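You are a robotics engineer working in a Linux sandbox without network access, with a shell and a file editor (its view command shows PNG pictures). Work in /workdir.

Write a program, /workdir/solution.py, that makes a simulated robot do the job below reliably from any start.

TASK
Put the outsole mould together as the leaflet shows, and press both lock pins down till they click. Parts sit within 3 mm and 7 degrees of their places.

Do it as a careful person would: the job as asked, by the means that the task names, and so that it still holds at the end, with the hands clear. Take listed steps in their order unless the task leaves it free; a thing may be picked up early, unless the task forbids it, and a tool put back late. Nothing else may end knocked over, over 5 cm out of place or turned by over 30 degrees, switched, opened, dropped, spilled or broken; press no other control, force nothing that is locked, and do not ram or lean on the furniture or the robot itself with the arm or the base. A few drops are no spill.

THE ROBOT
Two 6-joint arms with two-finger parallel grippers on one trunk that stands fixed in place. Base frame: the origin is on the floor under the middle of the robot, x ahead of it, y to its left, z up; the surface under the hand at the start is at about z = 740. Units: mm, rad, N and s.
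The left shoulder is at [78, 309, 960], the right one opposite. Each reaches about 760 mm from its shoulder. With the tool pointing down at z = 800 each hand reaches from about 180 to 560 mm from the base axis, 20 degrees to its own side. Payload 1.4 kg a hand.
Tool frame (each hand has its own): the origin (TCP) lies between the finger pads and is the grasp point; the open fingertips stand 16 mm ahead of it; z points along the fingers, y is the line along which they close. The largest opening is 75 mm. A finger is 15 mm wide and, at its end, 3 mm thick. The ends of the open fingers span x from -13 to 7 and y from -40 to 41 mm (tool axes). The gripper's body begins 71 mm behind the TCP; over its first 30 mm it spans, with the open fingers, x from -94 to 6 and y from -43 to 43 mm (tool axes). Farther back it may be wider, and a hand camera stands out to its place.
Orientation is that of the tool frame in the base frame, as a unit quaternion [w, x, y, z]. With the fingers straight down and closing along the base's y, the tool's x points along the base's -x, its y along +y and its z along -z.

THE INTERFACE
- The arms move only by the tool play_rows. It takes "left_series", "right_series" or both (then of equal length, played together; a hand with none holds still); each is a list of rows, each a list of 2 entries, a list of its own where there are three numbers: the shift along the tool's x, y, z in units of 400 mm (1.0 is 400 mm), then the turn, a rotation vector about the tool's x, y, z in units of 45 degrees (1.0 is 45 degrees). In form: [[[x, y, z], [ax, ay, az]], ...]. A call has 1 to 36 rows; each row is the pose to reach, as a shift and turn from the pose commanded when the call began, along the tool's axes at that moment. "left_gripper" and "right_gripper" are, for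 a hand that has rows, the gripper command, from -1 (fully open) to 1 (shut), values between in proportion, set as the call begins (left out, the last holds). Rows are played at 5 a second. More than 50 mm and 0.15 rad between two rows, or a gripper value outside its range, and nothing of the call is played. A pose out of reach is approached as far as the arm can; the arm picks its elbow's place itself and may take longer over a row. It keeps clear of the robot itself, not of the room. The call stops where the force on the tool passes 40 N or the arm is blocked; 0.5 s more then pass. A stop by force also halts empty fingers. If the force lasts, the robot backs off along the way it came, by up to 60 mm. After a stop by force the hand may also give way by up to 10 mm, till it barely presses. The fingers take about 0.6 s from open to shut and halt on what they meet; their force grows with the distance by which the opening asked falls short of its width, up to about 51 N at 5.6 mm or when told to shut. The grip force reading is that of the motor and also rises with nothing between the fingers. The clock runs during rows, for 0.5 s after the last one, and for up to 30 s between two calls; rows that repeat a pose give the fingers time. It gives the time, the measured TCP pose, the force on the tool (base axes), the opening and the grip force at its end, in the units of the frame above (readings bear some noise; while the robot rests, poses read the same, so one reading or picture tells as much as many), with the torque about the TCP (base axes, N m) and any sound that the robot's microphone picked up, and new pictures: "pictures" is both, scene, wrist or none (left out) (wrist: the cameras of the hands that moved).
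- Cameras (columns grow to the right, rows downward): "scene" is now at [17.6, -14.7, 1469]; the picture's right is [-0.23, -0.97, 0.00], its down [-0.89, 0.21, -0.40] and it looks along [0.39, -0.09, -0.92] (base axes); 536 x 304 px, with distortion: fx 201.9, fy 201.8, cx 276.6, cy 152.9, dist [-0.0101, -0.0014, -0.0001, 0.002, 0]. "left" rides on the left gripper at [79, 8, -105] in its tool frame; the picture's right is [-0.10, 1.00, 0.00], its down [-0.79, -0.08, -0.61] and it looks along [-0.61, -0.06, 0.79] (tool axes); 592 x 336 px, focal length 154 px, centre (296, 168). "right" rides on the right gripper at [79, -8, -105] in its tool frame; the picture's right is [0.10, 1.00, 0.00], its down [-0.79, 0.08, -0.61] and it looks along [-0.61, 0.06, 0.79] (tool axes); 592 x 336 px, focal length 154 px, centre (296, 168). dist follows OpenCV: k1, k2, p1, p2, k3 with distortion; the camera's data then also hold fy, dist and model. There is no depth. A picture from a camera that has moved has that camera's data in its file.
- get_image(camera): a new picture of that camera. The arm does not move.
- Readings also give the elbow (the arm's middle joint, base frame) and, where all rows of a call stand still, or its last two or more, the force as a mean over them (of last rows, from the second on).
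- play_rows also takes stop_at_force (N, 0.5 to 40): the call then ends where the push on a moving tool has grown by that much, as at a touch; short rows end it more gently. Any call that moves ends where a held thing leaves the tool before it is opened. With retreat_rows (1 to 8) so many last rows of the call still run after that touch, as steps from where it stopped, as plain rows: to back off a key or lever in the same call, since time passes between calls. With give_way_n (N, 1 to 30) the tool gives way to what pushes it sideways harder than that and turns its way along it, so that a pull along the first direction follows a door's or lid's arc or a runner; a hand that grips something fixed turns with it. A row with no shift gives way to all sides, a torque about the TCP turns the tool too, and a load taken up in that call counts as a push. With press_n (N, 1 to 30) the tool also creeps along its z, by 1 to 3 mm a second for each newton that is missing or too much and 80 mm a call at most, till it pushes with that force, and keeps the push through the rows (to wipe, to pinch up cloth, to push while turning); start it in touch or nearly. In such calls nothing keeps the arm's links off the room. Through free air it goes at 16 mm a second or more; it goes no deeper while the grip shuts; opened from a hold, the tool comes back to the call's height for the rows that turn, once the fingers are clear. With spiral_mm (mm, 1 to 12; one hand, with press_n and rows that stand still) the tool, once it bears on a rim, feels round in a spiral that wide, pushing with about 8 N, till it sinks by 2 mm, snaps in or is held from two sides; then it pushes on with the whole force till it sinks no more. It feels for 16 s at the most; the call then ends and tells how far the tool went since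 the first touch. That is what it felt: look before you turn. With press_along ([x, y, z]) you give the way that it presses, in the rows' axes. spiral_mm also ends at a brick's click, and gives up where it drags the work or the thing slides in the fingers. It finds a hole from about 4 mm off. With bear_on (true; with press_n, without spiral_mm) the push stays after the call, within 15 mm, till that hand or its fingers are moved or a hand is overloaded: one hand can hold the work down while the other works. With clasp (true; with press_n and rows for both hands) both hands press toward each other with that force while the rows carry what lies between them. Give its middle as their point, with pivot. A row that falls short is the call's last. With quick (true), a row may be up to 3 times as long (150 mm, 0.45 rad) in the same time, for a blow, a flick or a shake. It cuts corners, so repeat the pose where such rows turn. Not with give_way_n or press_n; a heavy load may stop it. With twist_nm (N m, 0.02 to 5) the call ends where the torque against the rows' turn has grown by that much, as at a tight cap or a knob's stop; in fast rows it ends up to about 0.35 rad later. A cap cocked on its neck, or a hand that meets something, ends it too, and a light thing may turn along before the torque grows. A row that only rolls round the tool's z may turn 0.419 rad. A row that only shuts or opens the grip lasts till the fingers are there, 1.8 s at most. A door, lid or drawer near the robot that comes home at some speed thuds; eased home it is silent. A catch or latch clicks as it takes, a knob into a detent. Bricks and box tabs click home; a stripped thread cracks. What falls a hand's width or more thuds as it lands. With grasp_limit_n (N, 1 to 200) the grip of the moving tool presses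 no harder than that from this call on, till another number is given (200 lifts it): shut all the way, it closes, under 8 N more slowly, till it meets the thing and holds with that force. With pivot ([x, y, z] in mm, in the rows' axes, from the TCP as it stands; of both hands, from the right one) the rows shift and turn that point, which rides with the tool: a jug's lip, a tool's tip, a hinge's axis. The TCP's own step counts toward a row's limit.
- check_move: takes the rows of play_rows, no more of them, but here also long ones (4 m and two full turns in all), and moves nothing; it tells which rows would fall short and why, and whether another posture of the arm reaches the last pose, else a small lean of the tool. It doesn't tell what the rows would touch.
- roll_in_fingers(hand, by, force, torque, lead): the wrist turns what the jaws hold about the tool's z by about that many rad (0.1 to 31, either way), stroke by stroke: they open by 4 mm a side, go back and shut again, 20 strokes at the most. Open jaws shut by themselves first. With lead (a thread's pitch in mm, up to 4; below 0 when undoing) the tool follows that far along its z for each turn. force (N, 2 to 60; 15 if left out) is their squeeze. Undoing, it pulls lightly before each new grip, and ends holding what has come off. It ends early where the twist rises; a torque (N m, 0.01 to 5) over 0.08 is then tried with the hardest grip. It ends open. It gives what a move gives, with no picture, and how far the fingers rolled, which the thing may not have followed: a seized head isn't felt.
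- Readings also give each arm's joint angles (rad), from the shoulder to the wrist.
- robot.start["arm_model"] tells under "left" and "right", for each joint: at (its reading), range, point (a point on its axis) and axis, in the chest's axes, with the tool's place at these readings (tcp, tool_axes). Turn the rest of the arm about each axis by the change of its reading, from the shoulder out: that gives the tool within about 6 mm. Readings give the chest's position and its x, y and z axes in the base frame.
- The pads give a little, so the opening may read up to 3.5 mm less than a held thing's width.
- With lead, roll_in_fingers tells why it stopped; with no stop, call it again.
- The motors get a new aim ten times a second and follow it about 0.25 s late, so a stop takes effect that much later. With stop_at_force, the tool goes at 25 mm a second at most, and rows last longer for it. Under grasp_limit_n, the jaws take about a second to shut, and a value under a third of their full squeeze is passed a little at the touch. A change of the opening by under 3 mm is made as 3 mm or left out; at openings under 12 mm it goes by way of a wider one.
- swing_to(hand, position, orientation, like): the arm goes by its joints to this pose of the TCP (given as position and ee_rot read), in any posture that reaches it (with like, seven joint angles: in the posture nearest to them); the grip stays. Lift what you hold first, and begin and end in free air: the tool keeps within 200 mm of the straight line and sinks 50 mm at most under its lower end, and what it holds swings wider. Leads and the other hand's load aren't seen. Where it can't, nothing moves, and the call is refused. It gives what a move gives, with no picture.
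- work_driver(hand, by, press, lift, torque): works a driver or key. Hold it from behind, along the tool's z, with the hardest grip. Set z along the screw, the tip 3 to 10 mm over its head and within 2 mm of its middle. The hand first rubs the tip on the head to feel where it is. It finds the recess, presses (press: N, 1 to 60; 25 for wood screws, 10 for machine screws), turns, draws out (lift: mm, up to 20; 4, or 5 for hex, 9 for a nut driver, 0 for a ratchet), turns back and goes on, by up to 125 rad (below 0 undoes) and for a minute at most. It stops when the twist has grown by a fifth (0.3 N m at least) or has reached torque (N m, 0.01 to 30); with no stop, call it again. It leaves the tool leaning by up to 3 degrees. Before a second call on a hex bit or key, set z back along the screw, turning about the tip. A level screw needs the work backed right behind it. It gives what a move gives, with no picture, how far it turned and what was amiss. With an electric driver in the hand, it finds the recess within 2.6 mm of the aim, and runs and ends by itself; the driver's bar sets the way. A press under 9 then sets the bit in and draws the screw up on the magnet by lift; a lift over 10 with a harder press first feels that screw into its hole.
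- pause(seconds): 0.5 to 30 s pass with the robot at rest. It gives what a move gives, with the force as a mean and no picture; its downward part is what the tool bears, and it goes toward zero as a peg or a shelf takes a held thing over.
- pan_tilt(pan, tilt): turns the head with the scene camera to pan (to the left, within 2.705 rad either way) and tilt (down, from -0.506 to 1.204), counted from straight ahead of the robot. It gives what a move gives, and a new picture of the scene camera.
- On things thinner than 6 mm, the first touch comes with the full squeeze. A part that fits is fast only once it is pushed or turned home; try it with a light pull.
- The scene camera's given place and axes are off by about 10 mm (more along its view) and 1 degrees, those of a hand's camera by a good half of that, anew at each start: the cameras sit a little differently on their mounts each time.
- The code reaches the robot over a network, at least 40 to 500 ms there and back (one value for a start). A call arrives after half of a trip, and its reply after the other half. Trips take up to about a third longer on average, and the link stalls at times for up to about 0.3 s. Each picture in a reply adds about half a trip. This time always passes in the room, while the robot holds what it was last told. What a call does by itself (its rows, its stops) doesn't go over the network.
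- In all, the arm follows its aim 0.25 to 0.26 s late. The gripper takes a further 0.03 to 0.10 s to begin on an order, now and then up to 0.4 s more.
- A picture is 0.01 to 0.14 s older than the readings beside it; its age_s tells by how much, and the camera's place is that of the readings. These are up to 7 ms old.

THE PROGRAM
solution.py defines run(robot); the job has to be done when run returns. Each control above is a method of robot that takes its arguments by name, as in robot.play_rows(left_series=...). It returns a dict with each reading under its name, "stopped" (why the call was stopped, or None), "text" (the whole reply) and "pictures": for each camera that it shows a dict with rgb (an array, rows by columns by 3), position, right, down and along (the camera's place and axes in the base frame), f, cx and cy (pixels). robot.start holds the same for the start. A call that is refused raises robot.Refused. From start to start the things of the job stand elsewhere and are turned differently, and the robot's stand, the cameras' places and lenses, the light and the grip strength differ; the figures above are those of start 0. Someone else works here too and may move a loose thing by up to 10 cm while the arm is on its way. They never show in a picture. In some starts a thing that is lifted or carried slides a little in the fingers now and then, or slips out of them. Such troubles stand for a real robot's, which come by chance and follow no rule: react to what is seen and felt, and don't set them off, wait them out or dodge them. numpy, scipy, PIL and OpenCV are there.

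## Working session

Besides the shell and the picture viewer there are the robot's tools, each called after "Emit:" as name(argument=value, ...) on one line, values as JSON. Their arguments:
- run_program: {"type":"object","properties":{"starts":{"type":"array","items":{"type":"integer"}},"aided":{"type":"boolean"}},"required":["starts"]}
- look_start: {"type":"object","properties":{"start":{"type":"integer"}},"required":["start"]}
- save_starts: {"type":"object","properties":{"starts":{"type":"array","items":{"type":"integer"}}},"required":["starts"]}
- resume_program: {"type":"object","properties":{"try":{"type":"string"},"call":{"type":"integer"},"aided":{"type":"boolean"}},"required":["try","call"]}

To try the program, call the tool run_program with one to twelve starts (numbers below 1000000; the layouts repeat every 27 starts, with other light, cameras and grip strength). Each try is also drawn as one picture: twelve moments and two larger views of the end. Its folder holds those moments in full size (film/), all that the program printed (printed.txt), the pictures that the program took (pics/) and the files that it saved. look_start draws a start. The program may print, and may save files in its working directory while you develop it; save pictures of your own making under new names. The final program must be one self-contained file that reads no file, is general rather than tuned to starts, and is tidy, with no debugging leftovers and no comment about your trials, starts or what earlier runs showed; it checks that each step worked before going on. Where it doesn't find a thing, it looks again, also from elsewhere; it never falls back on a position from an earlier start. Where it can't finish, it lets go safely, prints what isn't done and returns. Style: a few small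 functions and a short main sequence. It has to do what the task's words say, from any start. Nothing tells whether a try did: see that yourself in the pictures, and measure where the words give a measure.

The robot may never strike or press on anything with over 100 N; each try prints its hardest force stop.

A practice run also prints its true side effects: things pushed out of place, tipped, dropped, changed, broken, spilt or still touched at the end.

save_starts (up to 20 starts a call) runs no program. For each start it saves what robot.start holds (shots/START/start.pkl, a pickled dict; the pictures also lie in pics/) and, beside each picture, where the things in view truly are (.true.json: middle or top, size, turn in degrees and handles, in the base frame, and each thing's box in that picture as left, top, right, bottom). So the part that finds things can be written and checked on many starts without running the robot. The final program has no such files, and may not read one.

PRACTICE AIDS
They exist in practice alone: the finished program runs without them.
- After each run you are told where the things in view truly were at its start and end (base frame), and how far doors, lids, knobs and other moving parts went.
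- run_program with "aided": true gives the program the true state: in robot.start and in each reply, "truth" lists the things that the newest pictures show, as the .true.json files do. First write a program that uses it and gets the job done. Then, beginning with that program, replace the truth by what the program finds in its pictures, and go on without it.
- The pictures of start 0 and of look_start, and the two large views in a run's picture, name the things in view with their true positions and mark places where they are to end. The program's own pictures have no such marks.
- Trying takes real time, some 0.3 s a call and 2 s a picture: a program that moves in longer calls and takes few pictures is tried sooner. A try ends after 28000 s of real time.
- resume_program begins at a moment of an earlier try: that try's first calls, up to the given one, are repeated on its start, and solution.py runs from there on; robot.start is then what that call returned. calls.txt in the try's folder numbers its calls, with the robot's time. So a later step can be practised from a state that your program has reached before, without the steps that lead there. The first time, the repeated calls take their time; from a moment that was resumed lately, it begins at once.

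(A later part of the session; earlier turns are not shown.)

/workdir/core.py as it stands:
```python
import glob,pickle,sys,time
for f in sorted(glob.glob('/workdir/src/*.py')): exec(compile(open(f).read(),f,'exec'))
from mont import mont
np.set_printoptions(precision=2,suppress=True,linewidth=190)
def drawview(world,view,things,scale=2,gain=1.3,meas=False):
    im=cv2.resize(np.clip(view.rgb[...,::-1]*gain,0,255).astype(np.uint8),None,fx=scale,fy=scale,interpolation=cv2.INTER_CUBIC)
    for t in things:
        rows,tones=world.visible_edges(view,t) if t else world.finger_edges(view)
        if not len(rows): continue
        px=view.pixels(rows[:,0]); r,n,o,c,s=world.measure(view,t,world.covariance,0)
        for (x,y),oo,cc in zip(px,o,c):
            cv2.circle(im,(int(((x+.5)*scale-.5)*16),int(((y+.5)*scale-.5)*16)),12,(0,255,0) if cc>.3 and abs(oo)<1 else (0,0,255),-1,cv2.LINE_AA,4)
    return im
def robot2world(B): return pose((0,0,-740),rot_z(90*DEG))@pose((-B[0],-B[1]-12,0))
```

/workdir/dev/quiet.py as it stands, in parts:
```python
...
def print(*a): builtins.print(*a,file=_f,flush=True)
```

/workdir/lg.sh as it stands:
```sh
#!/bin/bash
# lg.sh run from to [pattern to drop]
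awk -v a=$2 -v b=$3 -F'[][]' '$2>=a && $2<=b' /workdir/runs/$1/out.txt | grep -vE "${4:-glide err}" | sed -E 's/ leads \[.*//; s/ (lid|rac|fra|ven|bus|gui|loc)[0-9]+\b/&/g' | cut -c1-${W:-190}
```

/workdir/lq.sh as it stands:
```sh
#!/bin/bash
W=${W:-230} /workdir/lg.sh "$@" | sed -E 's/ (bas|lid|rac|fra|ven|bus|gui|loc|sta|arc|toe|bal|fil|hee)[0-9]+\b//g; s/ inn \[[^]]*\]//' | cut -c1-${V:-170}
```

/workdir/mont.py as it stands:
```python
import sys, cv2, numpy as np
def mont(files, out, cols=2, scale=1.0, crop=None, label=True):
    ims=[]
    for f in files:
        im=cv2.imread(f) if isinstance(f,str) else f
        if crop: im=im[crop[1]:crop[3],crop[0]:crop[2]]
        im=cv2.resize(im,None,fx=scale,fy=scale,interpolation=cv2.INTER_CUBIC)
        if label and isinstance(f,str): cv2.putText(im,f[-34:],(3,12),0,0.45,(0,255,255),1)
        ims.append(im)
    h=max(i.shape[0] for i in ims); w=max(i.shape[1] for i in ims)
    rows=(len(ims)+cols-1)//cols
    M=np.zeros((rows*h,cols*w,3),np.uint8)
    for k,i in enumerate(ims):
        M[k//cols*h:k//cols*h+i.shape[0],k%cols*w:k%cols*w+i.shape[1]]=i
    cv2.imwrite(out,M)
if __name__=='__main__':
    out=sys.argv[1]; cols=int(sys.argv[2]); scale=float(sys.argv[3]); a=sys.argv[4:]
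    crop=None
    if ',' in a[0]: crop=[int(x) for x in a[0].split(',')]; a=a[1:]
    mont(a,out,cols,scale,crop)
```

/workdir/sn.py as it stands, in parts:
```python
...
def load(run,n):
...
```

```bash
cd /workdir; grep -E "lock pin@|recognise" runs/073_start17/out.txt | grep -E "lock|-> None" | cut -c1-170 | head -20; ./lq.sh 073_start17 20 70 'glide|recog' | cut -c1-40 | tr '\n' ';'; echo; ./lq.sh 073_start17 727 797 'glide|recog' | cut -c1-40 | tr '\n' ';'
```

```text
[24] look l [-299. -81. 176.] q3 -0.2 | ;[26] look l [-31. -141. 191.] q3 -0.4 | ;[29] look r [150. -64. 61.] q3 -0.1 | ;[31] look r [337. 20. 66.] q3 -0.3 | ;[33] look r [95. 150. 71.] q3 -0.5 | ;[35] look r [8. 133. 67.] q3 -0.3 | ;[39] look l [-24. 104. 86.] q3 -0.3 | ;[42] look r [283. 83. 69.] q3 -0.1 | ;[44] look r [278. 84. 69.] q3 -0.4 | ;[46] look r [94. 139. 68.] q3 -0.2 | ;[49] look l [-401. -172. 174.] q3 0.3 | ;[51] look l [-375. 43. 166.] q3 -0.4 | ;[53] look l [-220. 29. 153.] q3 -0.0 | ;[55] look l [-102. -172. 174.] q3 -0.1 |;[58] look r [221. -142. 173.] q3 0.2 | ;[60] look r [344. -154. 52.] q3 0.2 | ;[62] look r [425. -89. 59.] q3 -0.1 | ;[64] look r [372. -79. 172.] q3 -0.0 | ;[66] look r [188. 53. 135.] q3 -0.3 | ;[68] look r [149. 46. 149.] q3 -0.5 | ;[70] look r [4. 25. 151.] q3 -0.4 | ;[70] ===== 0 stamp t 218.2;
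[727] look r [-85. 7. 115.] q3 -0.3 | ;[727] == seated True vent [-66.9 0.1 50.;[727] ===== done vent [-65.3 0.8 50.7] y;[727] ===== 13 lock pin t 1440.4;[730] look l [-300. -84. 175.] q3 -0.1 |;[732] look l [-398. -172. 174.] q3 0.3 |;[734] look l [-379. 42. 162.] q3 -0.4 | ;[736] look l [-219. 30. 156.] q3 -0.0 | ;[738] look l [-101. -171. 177.] q3 -0.1 ;[741] look r [221. -143. 174.] q3 0.2 | ;[743] look r [371. -78. 171.] q3 -0.0 | ;[745] look r [280. 53. 164.] q3 -0.4 | ;[747] look r [150. 47. 152.] q3 -0.5 | ;[749] look r [1. 23. 149.] q3 -0.4 | ;[751] look r [-212. -137. 141.] q3 -0.2 ;[753] look r [-270. -223. 156.] q3 -0.4 ;[757] look l [-465. 31. 134.] q3 -0.3 | ;[759] look l [-297. 71. 135.] q3 -0.5 | ;[762] look r [-42. -180. 164.] q3 0.1 | ;[766] look l [124. -188. 135.] q3 0.0 | ;[769] look r [400. -76. 172.] q3 -0.1 | ;[771] look r [363. 45. 134.] q3 -0.3 | ;[773] look r [113. 29. 161.] q3 -0.5 | ;[776] look l [-178. 54. 133.] q3 -0.5 | ;[778] look l [-299. -84. 173.] q3 -0.1 |;[780] look l [-400. -172. 174.] q3 0.3 |;[782] look l [-379. 43. 166.] q3 -0.4 | ;[784] look l [-182. 29. 154.] q3 -0.2 | ;[786] look l [-103. -170. 172.] q3 -0.1 ;[789] look r [222. -143. 173.] q3 0.2 | ;[791] look r [349. -58. 170.] q3 -0.1 | ;[793] look r [281. 52. 164.] q3 -0.4 | ;[795] look r [172. 41. 136.] q3 -0.3 | ;[797] look r [1. 22. 152.] q3 -0.4 | ;[797] TROUBLE the lock pin is not to be ;[797] == recover 75.0;
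```

```bash
cd /workdir; python3 mont.py v/a.png 2 0.6 runs/073_start17/o0730.jpg runs/073_start17/o0738.jpg runs/073_start17/o0734.jpg runs/073_start17/o0759.jpg; cat sn.py
```

```text
from core import *
import core,functools
class Fake:
    Refused=Exception
    def __init__(s,st): s.start=st
@functools.lru_cache(2)
def files(run): return pickle.load(open(f'/workdir/runs/{run}/log.pkl','rb')),pickle.load(open(f'/workdir/runs/{run}/snap.pkl','rb'))
def load(run,n):
    (st,L),S=files(run); S=S[n]; c=[x for x in (globals().get('Fitter'),globals().get('Cell')) if x][0](Fake(st)); A={a.name:a for a in c.arms}
    for t in list(c.things): c.remove(t)
    for name,where,h in S['things']:
        t=c.add(name,where.copy(),np.zeros(6)); t.holder=A.get(h)
        if h: A[h].load=t
    c.base=c.things[0]; c.covariance=np.float64(S['cov'])
    for h,d in S['arms'].items():
        A[h].__dict__.update({k:({kk:vv.copy() for kk,vv in v.items()} if k=='errors' else v) for k,v in d.items()}); A[h].aim=A[h].angles
    a=A[S['arm']]; c.arm=a
    return c,a,View(a,L[n-1][2]['pictures'][a.name])
def ortho(v,M,z,w,h,res):
    u,t=np.meshgrid((np.arange(int(w*res))+.5)/res-w/2,-((np.arange(int(h*res))+.5)/res-h/2))
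    P=moved(M,np.stack([u,t,np.full_like(u,z)],-1)); return np.clip(sampled(v.rgb,v.pixels(P))[...,::-1]*150/np.exp(v.arm.table_light),0,255).astype(np.uint8)
def crop(c,v,point,things,half=45,scale=6):
    im=drawview(c,v,[t for t in things if t.prisms[0].tone],scale); x,y=np.int32(v.pixels(np.array(point,float))*scale); im=np.pad(im,((half*scale,)*2,(half*scale,)*2,(0,0)))
    return im[y:y+2*half*scale,x:x+2*half*scale]
```

View /workdir/v/a.png

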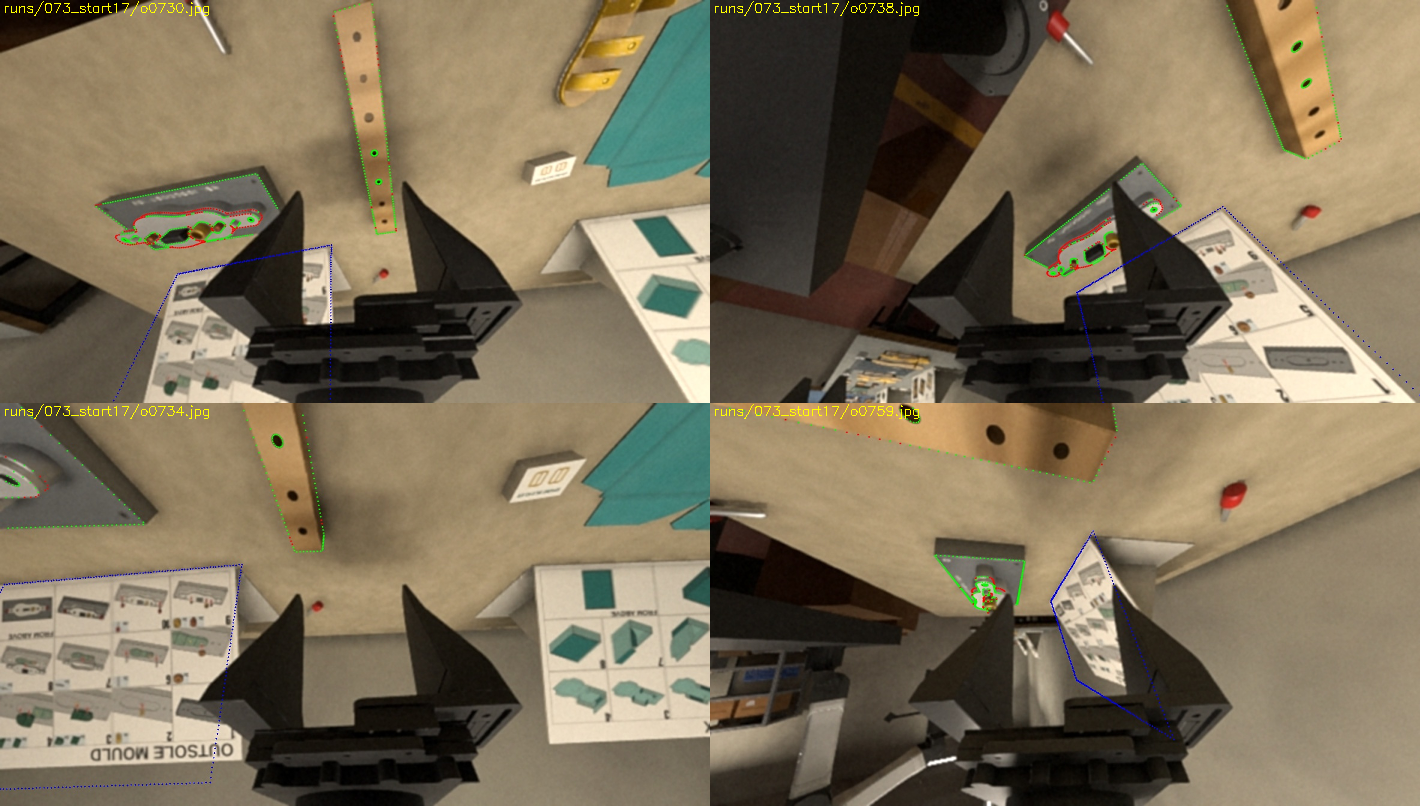

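```bash
cd /workdir; grep -E "recognise" runs/073_start10/out.txt | grep -E "stamp|-> None" | cut -c1-150 | head -12; ./lq.sh 073_start10 20 200 'glide|recog' | sed 's/ q3.*//; s/look //' | cut -c1-40 | tr '\n' ';'; python3 - <<'EOF'
import json,glob,numpy as np,collections
R=collections.defaultdict(list)
for n in range(20):
  T={}
  for f in glob.glob(f'/workdir/shots/{n}/pics/*.true.json'):
    for x in json.load(open(f))['things']: T[x['name'],tuple(x['centre'])]=x
  b=[k[1] for k in T if k[0]=='pouring bush']
  if not b: continue
  B=np.array([b[0][0]+104,b[0][1]-324.7])
  for (name,c) in T:
    if any(w in name for w in('plate','stamp','filler','lock pin','mould')): R[name].append((-(c[1]-B[1]),c[0]-B[0]))
print()
for k,v in R.items(): v=np.array(v); print(k,len(v),v.min(0).round(),v.max(0).round())
EOF
```

```text
[374]  recognise [-282. -168. 0.] -> None
[486]  recognise [-352. 261. 0.] stamp@0:0.00 -> None
[806]  recognise [-59. 119. 0.] -> None
[969]  recognise [-352. 265. 0.] stamp@0:0.00 -> None
[1213]  recognise [-68. 122. 0.] -> None
[1213]  recognise [-116. 132. 0.] -> None
[2249]  recognise [-350. 247. 0.] stamp@0:0.00 -> None
[24] l [-294. -110. 171.];[26] l [-416. -95. 61.];[28] l [-404. 27. 68.];[30] l [-10. -186. 179.];[33] r [178. -89. 60.];[35] r [294. -148. 51.];[38] l [-400. -172. 174.];[40] l [-260. -95. 54.];[42] l [-282. -142. 95.];[44] l [-367. 16. 153.];[46] l [-347. 128. 108.];[48] l [-86. 107. 65.];[50] l [-78. 110. 67.];[52] l [-391. 134. 111.];[54] l [-214. 25. 150.];[56] l [-102. -174. 171.];[58] l [-364. 35. 102.];[60] l [-52. 103. 68.];[63] r [276. 98. 72.];[65] r [-21. 72. 80.];[68] l [-381. 4. 93.];[71] r [221. -140. 176.];[73] r [375. -80. 171.];[75] r [322. 38. 156.];[77] r [194. 44. 118.];[80] l [-175. 43. 132.];[83] r [136. 26. 135.];[85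] r [85. 55. 68.];[89] l [37. 46. 83.];[92] r [300. -95. 60.];[94] r [301. -135. 68.];[96] r [295. -125. 68.];[100] l [-54. 104. 69.];[102] l [-85. 112. 70.];[104] l [-365. 35. 99.];[106] l [-304. 106. 92.];[108] l [-333. 106. 94.];[110] l [-317. 124. 64.];[112] l [-341. 125. 98.];[114] l [-262. -95. 52.];[114] ===== 0 stamp t 385.1;[116] l [-299. -112. 170.];[118] l [-400. -173. 173.];[120] l [-295. -15. 67.];[122] l [-296. -37. 68.];[124] l [-364. 19. 153.];[126] l [-213. 31. 155.];[128] l [-100. -172. 169.];[130] l [-368. -29. 64.];[132] l [-363. -49. 68.];[135] r [223. -143. 178.];[137] r [377. -81. 172.];[139] r [286. 27. 153.];[141] r [194. 42. 116.];[143] r [171. 117. 82.];[145] r [187. 125. 82.];[147] r [74. 13. 134.];[150] l [-35. 27. 125.];[152] l [-173. 46. 136.];[155] r [134. 24. 135.];[157] r [85. 58. 70.];[161] l [36. 45. 86.];[164] r [297. -88. 59.];[166] r [297. -128. 68.];[168] r [263. 116. 87.];[170] r [278. 125. 85.];[172] r [237. 123. 85.];[174] r [144. 115. 83.];[176] r [72. 51. 92.];[179] l [-255. -9. 68.];[181] l [-256. -43. 67.];[183] l [-271. -7. 65.];[185] l [-267. -59. 67.];[187] l [-249. -67. 70.];[189] l [-245. -16. 67.];[191] l [-293. -14. 68.];[193] l [-371. -29. 63.];[196] r [296. -90. 59.];[199] l [-300. -110. 172.];
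heel tread plate 19 [  50. -218.] [432. 222.]
arch tread plate 20 [  16. -200.] [414. 123.]
ball tread plate 20 [   2. -188.] [424. 194.]
toe tread plate 20 [-101. -162.] [415. 140.]
heel filler 20 [ -69. -212.] [433. 115.]
mould frame 20 [ -37. -196.] [ 110. -102.]
mould lid 20 [-444. -151.] [-181.  -11.]
lock pin 39 [-450. -225.] [-13. 224.]
size stamp 12 [  81. -150.] [433. 107.]
mould leaflet 3 [-46. 207.] [ 79. 251.]
```

```bash
cd /workdir && ls && wc -l src/*.py && cat mk.sh && cat dev/full.py && ls runs | tail -20
```

```text
__pycache__
an.py
cal1.py
cal2.py
cal3.py
ch.py
core.py
cr.py
d1.txt
d2.txt
dev
dims.py
dry.py
e.py
ed.py
fing.py
fitbase.py
gp.py
hop.py
jl.py
kin.py
kin2.py
kk.py
launch.py
lg.sh
lq.sh
mk.sh
mont.py
ortho.py
p1.py
p2.py
p3.py
p4.py
p5.py
p6.py
par.sh
pics
pl.py
rect.py
replay.py
res.py
res2.py
res3.py
rp.py
runs
shots
sn.py
solution.py
src
src_bak1
src_bak2
src_bak3
src_bak4
src_bak5
start0
t1.py
t10.py
t11.py
t12.py
t13.py
t14.py
t15.py
t16.py
t17.py
t18.py
t19.py
t2.py
t20.py
t21.py
t22.py
t23.py
t24.py
t25.py
t26.py
t27.py
t28.py
t29.py
t3.py
t30.py
t4.py
t5.py
t6.py
t7.py
t8.py
t9.py
t_body.py
t_body2.py
t_drag.py
t_gap.py
t_refit.py
tf.py
tl.py
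tr.py
trk.py
v
   153 src/10_geometry.py
   177 src/20_shapes.py
   203 src/30_vision.py
   284 src/40_filter.py
   207 src/50_arm.py
   283 src/60_cell.py
   205 src/70_plan.py
   487 src/80_skills.py
    29 src/90_main.py
  2028 total
#!/bin/bash
cd /workdir; cat src/*.py dev/hook.py "$@" > solution.py; python3 -m py_compile solution.py
main=real_run
062_start13
062_start8
062_start9
063_start9
064_start9
065_start9
066_start9
067_start9
068_start8
069_start10
070_start10
071_start10
072_start14
072_start15
072_start16
072_start8
073_start0
073_start10
073_start17
073_start18
```

```bash
cd /workdir && cat src/80_skills.py
```

```text
# ---------------------------------------------------------------- picking and fitting

# A seat is a place on another part. The part meets it entry mm higher up. half is half the width of
# what goes in, or below zero that of a hole which goes over a peg. Along x, apart points away from a
# neighbour, and snug to the end of the pocket against which the part is to lie; it may be lowered short
# of its place by so many mm. A lock pin's place is where its lock stops it until it is pressed.
Seat = collections.namedtuple('Seat', 'name on place entry half apart snug short', defaults=(0, 0, 0))
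SEATS = [
    Seat('stamp', 'base', (*STAMP_AT, 15.5), 7.5, 5.6),
    Seat('arch', 'base', (np.mean(PLATE_X['arch']), 0, POCKET_FLOOR), 13.5, -6.8),
    Seat('heel', 'base', (np.mean(PLATE_X['heel']), 0, POCKET_FLOOR), 5, 22, apart=-1, snug=-1),
    Seat('toe', 'base', (np.mean(PLATE_X['toe']), 0, POCKET_FLOOR), 5, 28, snug=1, short=4),
    Seat('ball', 'base', (np.mean(PLATE_X['ball']), 0, POCKET_FLOOR), 5, 28),
    Seat('filler', 'heel', (0, 0, 16), 8, -3.2, snug=-1),
    Seat('guide pin', 'base', (GUIDE_X, 0, 12), 16, 4.9),
    Seat('guide pin', 'base', (-GUIDE_X, 0, 12), 16, 4.9),
    Seat('frame', 'base', (0, 0, BASE_TOP), 40, -5.6),
    Seat('lid', 'base', (0, 0, 50), 18, -5.6),
    Seat('bush', 'lid', (BUSH_X, 0, 0.5), 7.5, 4.8),
    Seat('vent', 'lid', (VENT_X[1], 0, 0.5), 7.5, 3.1),
    Seat('vent', 'lid', (VENT_X[0], 0, 0.5), 7.5, 3.1),
    Seat('lock pin', 'lid', (LOCK_X, 0, -7), 15, 3.4),
    Seat('lock pin', 'lid', (-LOCK_X, 0, -7), 15, 3.4)]
CAUGHT_TIP, STOPPED_TIP, LOCKED_TIP = 41, 35, 16
ALONG_X, ALONG_Y = np.eye(3)[:2]
AT_GRIP = np.array([0.5, 0.4, 0.3, 0.7 * DEG, 0.7 * DEG, 2 * DEG])
IN_HAND = np.array([0.1, 0.1, 0.1, 0.3 * DEG, 0.1 * DEG, 0.2 * DEG])
AT_RELEASE = np.array([1.5, 1.5, 2, 2.5 * DEG, 2.5 * DEG, 1.5 * DEG])
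IN_SEAT = np.array([0.6, 0.6, 0.2, 0.003, 0.003, 0.006])
IN_PLAY = np.array([1, 1, 0.1, 0.002, 0.002, 0.008])
PUSH = 3.5


def entering(seat, goal, way, lean, shift):
    """The pose of a part that leans towards a way with its low edge at the seat's mouth, shifted from there."""
    pivot = goal[:3, 3] + seat.half * way + seat.entry * UP
    return pose(pivot + shift, rotation(np.cross(UP, way) * lean)) @ pose(-pivot) @ raised(goal, seat.entry)


def view_line(tool):
    """The level direction in which the hand's camera looks."""
    return unit(np.cross(tool[:3, 1], UP))


def clicked(sounds):
    return 'snap' in sounds or 'click' in sounds


class Fitter(Cell):
    """Picks parts up and fits them."""

    def __init__(self, robot):
        super().__init__(robot)
        self.fitted, self.locked, self.origin = {}, set(), None

    def place_of(self, seat):
        return self.named(seat.on)[0].pose @ pose(seat.place)

    def goal_of(self, seat, stance):
        return pose(self.place_of(seat)[:3, 3] - seat.short * seat.snug * ALONG_X, stance[:3, :3])

    def loosen(self):
        """Allows for the play that the lid, with all that is in it, has on the guide pins."""
        for seat, thing in self.fitted.items():
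            if 'lid' in (seat.name, seat.on):
                self.doubt(thing, IN_PLAY)

    def home_in(self, arm, target, tolerance, looks=3):
        """Moves and looks until the tool stands this near to the pose that target gives."""
        def miss():
            return norm(twist_between(arm.tool(), target())[:3] * (1, 1, 0.4))

        for _ in range(looks):
            for _ in range(4):
                arm.glide(target())
                if miss() < tolerance or miss() > 9:
                    break
            self.look(arm)
            if miss() < tolerance + 0.5:
                break
        if miss() > 6:
            raise Trouble(f'something is in the way of the {arm.name} hand')

    def pick(self, thing, hold):
        arm, turn = hold.arm, inverse(thing.pose) @ hold.start

        def tool(height):
            return raised(thing.pose @ turn @ hold.grip, height)

        doubted = thing in self.suspects
        self.travel(arm, tool(35), hold.opening)
        if 0 <= self.look(arm).shares[thing] < 0.25:
            self.suspects.add(thing)
            self.fallen |= {thing.name} if doubted else set()
            raise Trouble(f'the {thing.name} is not where it was')
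        self.home_in(arm, lambda: tool(18), 1.5)
        self.home_in(arm, lambda: tool(0), 1.2, 2)
        arm.squeeze()
        if abs(arm.width + 1 - hold.width) > 4 or arm.width < EMPTY:
            arm.grip(max(arm.width + 10, hold.opening))
            self.doubt(thing, AT_RELEASE)
            raise Trouble(f'the {thing.name} is not between the fingers')
        thing.pose = self.origin = thing.pose @ turn
        self.hand_over(thing, arm)
        off = thing.pose @ hold.grip
        thing.pose = pose((0, -off[1, 3], 0)) @ thing.pose
        self.doubt(thing, AT_GRIP * (1 + 6 * norm(turn[:2, 2])))
        self.look(arm)
        arm.glide(raised(arm.tool(), 30))
        self.check_load(arm)

    def check_load(self, arm):
        """Sees from each camera at hand whether the held part has slid down or swung between the pads."""
        thing = arm.load
        slide = np.r_[0.4 * arm.tool()[2, :3], 0, 0, 0]
        swing = carried_twist(pose((0, 0, 10)), thing.pose) @ (0, 0, 0, 0, (2 if self.watchers else 0.5) * DEG, 0)
        slip = np.c_[slide, swing, np.diag(IN_HAND)]
        self.doubt(thing, slip)
        view = self.picture((self.watchers or [arm])[0])
        share = self.look(view.arm, view).shares[thing]
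        for scale in (4, 12) if 0 <= share < 0.75 else ():
            before = self.covariance.copy()
            self.doubt(thing, scale * slip)
            if self.observe(view, [thing], least=max(0.5, share + 0.2))[1]:
                break
            self.covariance = before
        if self.watchers:
            self.look(arm)

    def ways_in(self, arm, seat, goal, line, full):
        """The directions along a line in which the held part may be drawn into a seat, best first, each with its lean."""
        grip, found = inverse(arm.load.pose), []

        def cost(way, lean):
            tools = np.array([entering(seat, goal, way, lean, way * along - 2 * UP) @ grip for along in (-8, 3)])
            return arm.strain(tools).max() - 5 * min(hand_clearance(tools, {arm.width}, self.standing()), 0)

        for way in (line, -line):
            found.append(min(((cost(way, full * share) + 12 * (1 - share), way, full * share) for share in (1, 0.7, 0.4)),
                             key=lambda option: option[0]))
        found.sort(key=lambda option: option[0])
        return [option[1:] for option in found if option[0] <= found[0][0] + 8]

    def hover(self, arm, tool, watched):
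        """Brings the held part close over its seat; tool gives the pose for a height over the seat's mouth."""
        self.loosen()
        if norm(twist_between(arm.tool(), tool(12))[:2]) > 25:
            self.travel(arm, tool(28))
            self.check_load(arm)
        if watched:
            self.watch(arm)
        arm.glide(tool(13))
        arm.settle_aim()
        self.check_load(arm)
        self.home_in(arm, lambda: tool(3), 1, 2)

    def slip_between(self, arm, seat, stance, shift, attempt):
        """Tips the held plate, lays its low edge against one neighbour, and rights it between the two."""
        slot = seat._replace(entry=arm.load.prisms[0].top, half=arm.load.extent[0])
        sides = self.ways_in(arm, slot, stance, ALONG_X, 12 * DEG)
        side, tip = sides[attempt // 2 % len(sides)]

        def tool(gap, up, lean=tip):
            where = entering(slot, self.goal_of(seat, stance), side, lean, shift - gap * side + up * UP)
            return where @ inverse(arm.load.pose)

        self.hover(arm, lambda up: tool(5, up), attempt)
        arm.urge([(tool(5, -3.5), 0 * UP, 3), (tool(-1, -3.5), 1.5 * side, 5), (tool(-1, -4, 0), 1.5 * side, 6)])

    def feel_in(self, arm, seat, stance, way, lean, aside, attempt):
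        """Leans the held part, draws its low edge over the seat until it catches, and rights it."""
        back, apart = -min(abs(seat.half) + 3.5, 8), seat.apart * ALONG_X

        def tool(along, up, leaning=1, gap=0):
            shift = way * along + np.cross(UP, way) * aside + UP * up + apart * gap
            return entering(seat, self.goal_of(seat, stance), way, lean * leaning, shift) @ inverse(arm.load.pose)

        if seat.name == 'ball':
            self.slip_between(arm, seat, stance, back * way, attempt)
        else:
            self.hover(arm, lambda up: tool(back, up, gap=4), attempt or seat.name == 'lid')
        down, drag = -PUSH * UP - 1.5 * apart, 0.6 * PUSH * way
        arm.urge([(tool(back, 2), -apart, 2 + 2 * abs(seat.apart)), (tool(back, -1), down, 3), (tool(3, -2), down + drag, 12)])
        arm.urge([(arm.tool(), down + drag, 1), (tool(0, -3, 0), down + 0.5 * drag, 5), (tool(0, -5, 0), -PUSH * UP, 3)])

    def sink(self, arm, seat, goal):
        """Pushes the held part down into its seat, rocking it where it sticks; tells whether it went in."""
        thing = arm.load

        def offset():
            return thing.where()[:3, 3] - goal[:3, 3]

        def tool(shift, turn=0):
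            return pose(shift) @ goal @ pose(axes=rot_z(turn)) @ inverse(thing.pose)

        for _ in range(8):
            height = offset()[2]
            if norm(offset()[:2]) > 9 or height < 0.5:
                break
            arm.urge([(arm.tool(), -PUSH * UP, 1), (tool(UP * max(height - 12, -2)), -PUSH * UP, 6)])
            if offset()[2] > max(height - 3, 1):
                height = offset()[2]
                arm.urge([(tool(1.5 * way + UP * (height - 1), way[0] * DEG), 2.5 * (way - UP), 4)
                          for way in (ALONG_Y, -ALONG_Y, ALONG_X, -ALONG_X)] + [(tool(UP * (height - 3)), -PUSH * UP, 4)])
                if offset()[2] > height - 3:
                    break
        arm.settle_aim()
        self.check_load(arm)
        return norm(offset()[:2]) < 9 and offset()[2] < max(seat.entry - 10, seat.entry / 2)

    def insert(self, arm, seat, stance):
        """Feels the held part into its seat; the other hand watches the lid, and any part that missed once.

        Into a round seat it is drawn along the camera's view, in which places are least well known.
        """
        line = view_line(stance @ inverse(arm.load.pose)) if seat.name in (*ROUND, 'arch') else ALONG_Y
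        lean = math.copysign(min(12 * DEG, 1.75 / abs(seat.half)), seat.half)
        for attempt, aside in enumerate((0, 0, 0, 0) if seat.name in ('heel', 'ball') else (0, 0, 0, 1.5, -1.5, -1.5, 1.5)):
            ways = self.ways_in(arm, seat, stance, line, lean)
            self.feel_in(arm, seat, stance, *ways[attempt % len(ways)], aside, attempt)
            if self.sink(arm, seat, self.goal_of(seat, stance)):
                break
            arm.glide(raised(arm.tool(), self.place_of(seat)[2, 3] + seat.entry + 13 - arm.load.where()[2, 3]))
        else:
            raise Trouble(f'the {seat.name} does not go in')
        if seat.snug:
            snug = pose((3 + seat.short) * seat.snug * ALONG_X) @ arm.tool()
            arm.urge([(arm.tool(), 0 * UP, 1), (snug, seat.snug * (1 + seat.short / 4) * ALONG_X, 4 + seat.short)])
            arm.settle_aim()
        if seat.name == 'lid':
            self.steer(arm, lambda: raised(self.place_of(seat), 3))
            self.set_down(arm, self.place_of(seat), 2)

    def steer(self, arm, target):
        """Moves and looks until the held part stands in the pose that target gives."""
        thing = arm.load
        for _ in range(3):
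            arm.glide(target() @ inverse(thing.pose), 4)
            arm.creep(target() @ inverse(thing.pose), 2.5, (0.9, 0.9, 2.5))
            self.check_load(arm)
            miss = twist_between(thing.where(), target())
            if norm(miss[:2]) < 1.5 and norm(miss[3:5]) < 2 * DEG:
                break

    def set_down(self, arm, where, push):
        """Lowers the held part straight down to a pose; gives the height over it at which it was held up."""
        return -arm.creep(where @ inverse(arm.load.pose), push, (9, 9, 0.6))[2]

    def thread(self, arm, seat, stance):
        """Lowers a part upright into its hole in the lid; a lock pin is then centred over the base's hole.

        Jerking the lid throws the vents out, so a lock pin is eased into its lock before it is let go.
        """
        def standing(spot, tip):
            return pose((*spot[:2], tip), stance[:3, :3])

        def over_hole(tip):
            return standing(self.place_of(seat)[:3, 3], tip)

        self.loosen()
        self.travel(arm, over_hole(LID_TOP + 22) @ inverse(arm.load.pose))
        self.watch(arm)
        self.check_load(arm)
        for _ in range(5):
            self.steer(arm, lambda: over_hole(LID_TOP + 5))
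            if self.set_down(arm, over_hole(LID_TOP - 7), 3) < 2.5:
                break
            self.loosen()
        else:
            return self.insert(arm, seat, stance)
        if seat.name == 'lock pin':
            self.steer(arm, lambda: standing(seat.place, LID_TOP - 9))
            self.set_down(arm, standing(seat.place, CAUGHT_TIP), 2.5)

    def put_down(self, arm, where):
        def tool(height):
            return raised(where, height) @ inverse(arm.load.pose)

        self.travel(arm, tool(20))
        arm.settle_aim()
        self.check_load(arm)
        arm.urge([(tool(0), np.zeros(3), 5), (tool(-1.5), -1.5 * UP, 3)])
        arm.settle_aim()

    def release(self, arm):
        thing = arm.load
        self.hand_over(thing, None)
        arm.grip(min(arm.width + 8, OPEN))
        self.doubt(thing, AT_RELEASE)
        arm.glide(raised(arm.tool(), 30))
        arm.settle_aim()
        views = [self.look(eye) for eye in (*self.watchers, arm)]
        self.eyes.append((views[-1].camera[:3, 3], thing.top()))
        if 0 <= max(view.shares[thing] for view in views) < 0.3:
            self.fallen.add(thing.name)
            self.suspects.add(thing)

    def recover(self):
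        """Gets the working hand empty and clear after a step that failed."""
        arm, thing = self.arm, self.arm.load
        arm.read(arm.robot.pause(seconds=1))
        if thing and arm.width < EMPTY:
            self.hand_over(thing, None)
            self.fallen.add(thing.name)
            self.forget(thing)
        arm.settle_aim()
        arm.glide(raised(arm.tool(), max(110 - arm.tool()[2, 3], 10)))
        if arm.load:
            rest = pose(axes=thing.where()[:3, :3])
            rest = pose(axes=rot_z(heading(rest))) if rest[2, 2] > 0.8 else rest
            spots = list(free_spots(self, thing, raised(rest, -moved(rest, thing.corners)[:, 2].min())))
            spots = [self.origin] if moved(self.origin, thing.corners)[:, 2].min() < 5 else spots
            if not spots:
                raise Trouble(f'there is no room to put the {thing.name} down')
            self.put_down(arm, min(spots, key=lambda where: arm.strain(where @ inverse(thing.pose))))
            self.release(arm)

    def attempt(self, step, *arguments):
        """Gives the result of a step, or None, with the hand empty and clear again, if it fails."""
        with contextlib.suppress(Trouble):
            return step(*arguments)
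        self.arm.failures.append(self.arm.angles)
        for _ in range(2):
            with contextlib.suppress(Trouble):
                return self.recover()
        return self.recover()

    def plan(self, thing, seat):
        """The hold for the next leg of a part's way to a seat; a like seat or the table may serve for a new grip."""
        start, goal = Site(self, thing, thing.pose), Site(self, thing, self.place_of(seat), seat)
        hold = first_hold(start, [], goal)
        if not hold or hold.cost > 12:
            twins = [Site(self, thing, self.place_of(twin), twin) for twin in SEATS if twin.name == seat.name
                     and twin is not seat and twin not in self.fitted and seat.name in RACK_SEATS]
            hold = first_hold(start, twins, goal)
            if not hold or seat.name not in RACK_SEATS:
                spots = free_spots(self, thing, rests(thing.name)[0])
                hold = first_hold(start, [Site(self, thing, where) for where in spots], goal)
        return hold

    def drag(self, thing):
        """Presses the side of the shut fingertips on a part that no hand can take, and draws it to a better place."""
        def tool(end, height):
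            return raised(thing.pose @ end, height)

        arm, shift, *ends = best_stroke(self, thing)
        first, last = inverse(thing.pose) @ ends
        self.travel(arm, tool(first, 25), 0)
        self.look(arm)
        self.home_in(arm, lambda: tool(first, 6), 2)
        down, along = -5 * UP, 2 * unit(shift)
        arm.urge([(tool(first, -2), 0 * UP, 4), (tool(first, -3), down, 3), (tool(last, -3), down + along, 22)])
        arm.settle_aim()
        arm.glide(raised(arm.tool(), 25))
        thing.pose = pose(0.7 * shift) @ thing.pose

    def is_seated(self, thing, seat):
        """Tells whether a part lies in its seat; where it seems not to, it is looked at from further sides."""
        wide, high, askew = (5, 5.5, 10 * DEG) if thing.name == 'lock pin' else (3.2, 2.2, 6 * DEG)
        self.loosen()
        for _ in range(3):
            self.doubt(thing, ABOUT)
            view = self.look_at(thing.top(), 130 + thing.extent[0] / 2)
            self.reconsider(view, thing, self.place_of(seat))
            twist = twist_between(self.place_of(seat), thing.pose)
            upright = thing.pose[2, 2] > math.cos(askew) and (thing.name in ROUND or abs(twist[5]) < askew)
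            if view.shares[thing] > 0.2 and norm(twist[:2]) < wide and twist[2] < high and upright:
                return True
        return False

    def press(self, pin):
        """Presses a lock pin with the shut fingertips, harder and harder; tells whether it is home."""
        def tool(axes, tip):
            return pose((*pin.top()[:2], tip + pin.prisms[0].top) - axes @ FINGERTIP, axes)

        options = [(arm, hand_axes(arm.bearing(pin.pose[:3, 3]), pitch * DEG), pitch)
                   for arm in self.arms for pitch in range(10, 50, 5)]
        arm, axes, _ = min(options, key=lambda option: option[0].strain(tool(option[1], 50)) + option[2] / 5)
        self.travel(arm, tool(axes, pin.pose[2, 3] + 20), 0)
        arm.settle_aim()
        self.look(arm)
        self.home_in(arm, lambda: tool(axes, pin.pose[2, 3] + 7), 1)
        arm.heard, touch, force = '', tool(axes, pin.pose[2, 3] - 1), np.zeros(3)
        with contextlib.suppress(Trouble):
            arm.urge([(touch, force, 5)])
            while force[2] > -50 and not clicked(arm.heard):
                drift = (arm.tool() - touch)[:3, 3]
                touch, before, force = raised(touch, drift[2]), force, force - 3 * UP - drift * (0.25, 0.25, 0)
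                arm.urge([(touch, before, 1), (touch, force, 3)])
            arm.urge([(touch, force, 1), (arm.tool(), 0 * UP, 1 + int(norm(force) / 3))])
        arm.settle_aim()
        arm.glide(tool(axes, 55))
        pin.pose = pose((*pin.pose[:2, 3], LOCKED_TIP if clicked(arm.heard) else STOPPED_TIP))
        self.doubt(pin, 2 * ABOUT)
        self.reconsider(self.look(arm), pin, pose((*pin.pose[:2, 3], LOCKED_TIP)))
        return clicked(arm.heard) or pin.pose[2, 3] < LOCKED_TIP + 2

    def loose(self, names):
        return [thing for thing in self.things if thing.name in names and thing not in self.fitted.values()]

    def search_seats(self, name):
        """Looks whether a part that fell has gone into a seat for its kind, in the rack or in the mould."""
        for where in self.rack_places(name) + [self.place_of(seat) for seat in SEATS if seat.name == name]:
            if name in self.missing and all(norm((thing.pose - where)[:2, 3]) > 10 for thing in self.named(name)):
                thing = self.add(name, where, IN_RACK)
                if self.look_at(thing.top(), 140 + thing.extent[0] / 2).shares[thing] > 0.45:
                    self.missing.remove(name)
                else:
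                    self.remove(thing)

    def locate(self, seat):
        """Finds the part for a seat afresh, as it may have been moved or mistaken for a like one."""
        def nearest():
            return min(self.loose([seat.name]), key=lambda thing: norm(thing.pose[:2, 3] - self.place_of(seat)[:2, 3]))

        doubtful, wanted = set(self.suspects), [seat.name]
        if self.loose([seat.name]) and seat.name not in RACK_SEATS:
            doubtful.add(nearest())
        for thing in self.loose([seat.name for seat in SEATS]):
            on_table = moved(thing.pose, thing.corners)[:, 2].min() < 5
            if thing in doubtful and on_table or thing in self.suspects and thing.name == seat.name in self.fallen:
                self.forget(thing)
                wanted.append(thing.name)
        for _ in range(3):
            if seat.name in self.fallen:
                self.search_seats(seat.name)
            self.survey(wanted)
            if self.loose([seat.name]):
                return nearest()
            wanted = [seat.name]
            for thing in self.loose(LOOSE['green'] if seat.name in LOOSE['green'] else []):
                self.forget(thing)
        raise Trouble(f'the {seat.name} is not to be found')

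    def carry(self, thing, seat):
        """Takes a part to its seat, or one leg of the way."""
        hold = self.plan(thing, seat)
        if not hold:
            return self.drag(thing)
        self.pick(thing, hold)
        if hold.seat:
            (self.thread if seat.on == 'lid' else self.insert)(hold.arm, hold.seat, hold.goal)
        else:
            self.put_down(hold.arm, hold.goal)
        self.release(hold.arm)

    def accept(self, thing, seat):
        """Counts a part as fitted if it is seen to lie in its seat."""
        if norm((thing.pose - self.place_of(seat))[:2, 3]) < 15 and self.is_seated(thing, seat):
            self.fitted[seat] = thing
            if seat.name != 'lock pin':
                thing.pose = self.place_of(seat)
                self.doubt(thing, IN_SEAT, afresh=True)

    def bring(self, seat):
        thing = self.locate(seat)
        self.accept(thing, seat)
        if seat not in self.fitted:
            self.carry(thing, seat)
            self.accept(thing, seat)

    def fit(self, seat):
        for arm in self.arms:
            arm.failures = []
        for _ in range(10):
            self.attempt(self.bring, seat)
            if seat in self.fitted:
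                return
        raise Trouble(f'the {seat.name} is not in its place')

    def mend(self):
        """Looks whether the parts in the lid are still there, and puts back any that was shaken out."""
        for seat in SEATS:
            if seat.on == 'lid' and seat.name != 'lock pin':
                thing = self.fitted[seat]
                if not self.is_seated(thing, seat):
                    self.fallen.add(thing.name)
                    self.forget(self.fitted.pop(seat))
                    self.fit(seat)

    def lock(self, seat):
        for _ in range(3):
            if self.attempt(self.press, self.fitted[seat]):
                return self.locked.add(seat)
        raise Trouble('a lock pin does not click')
```

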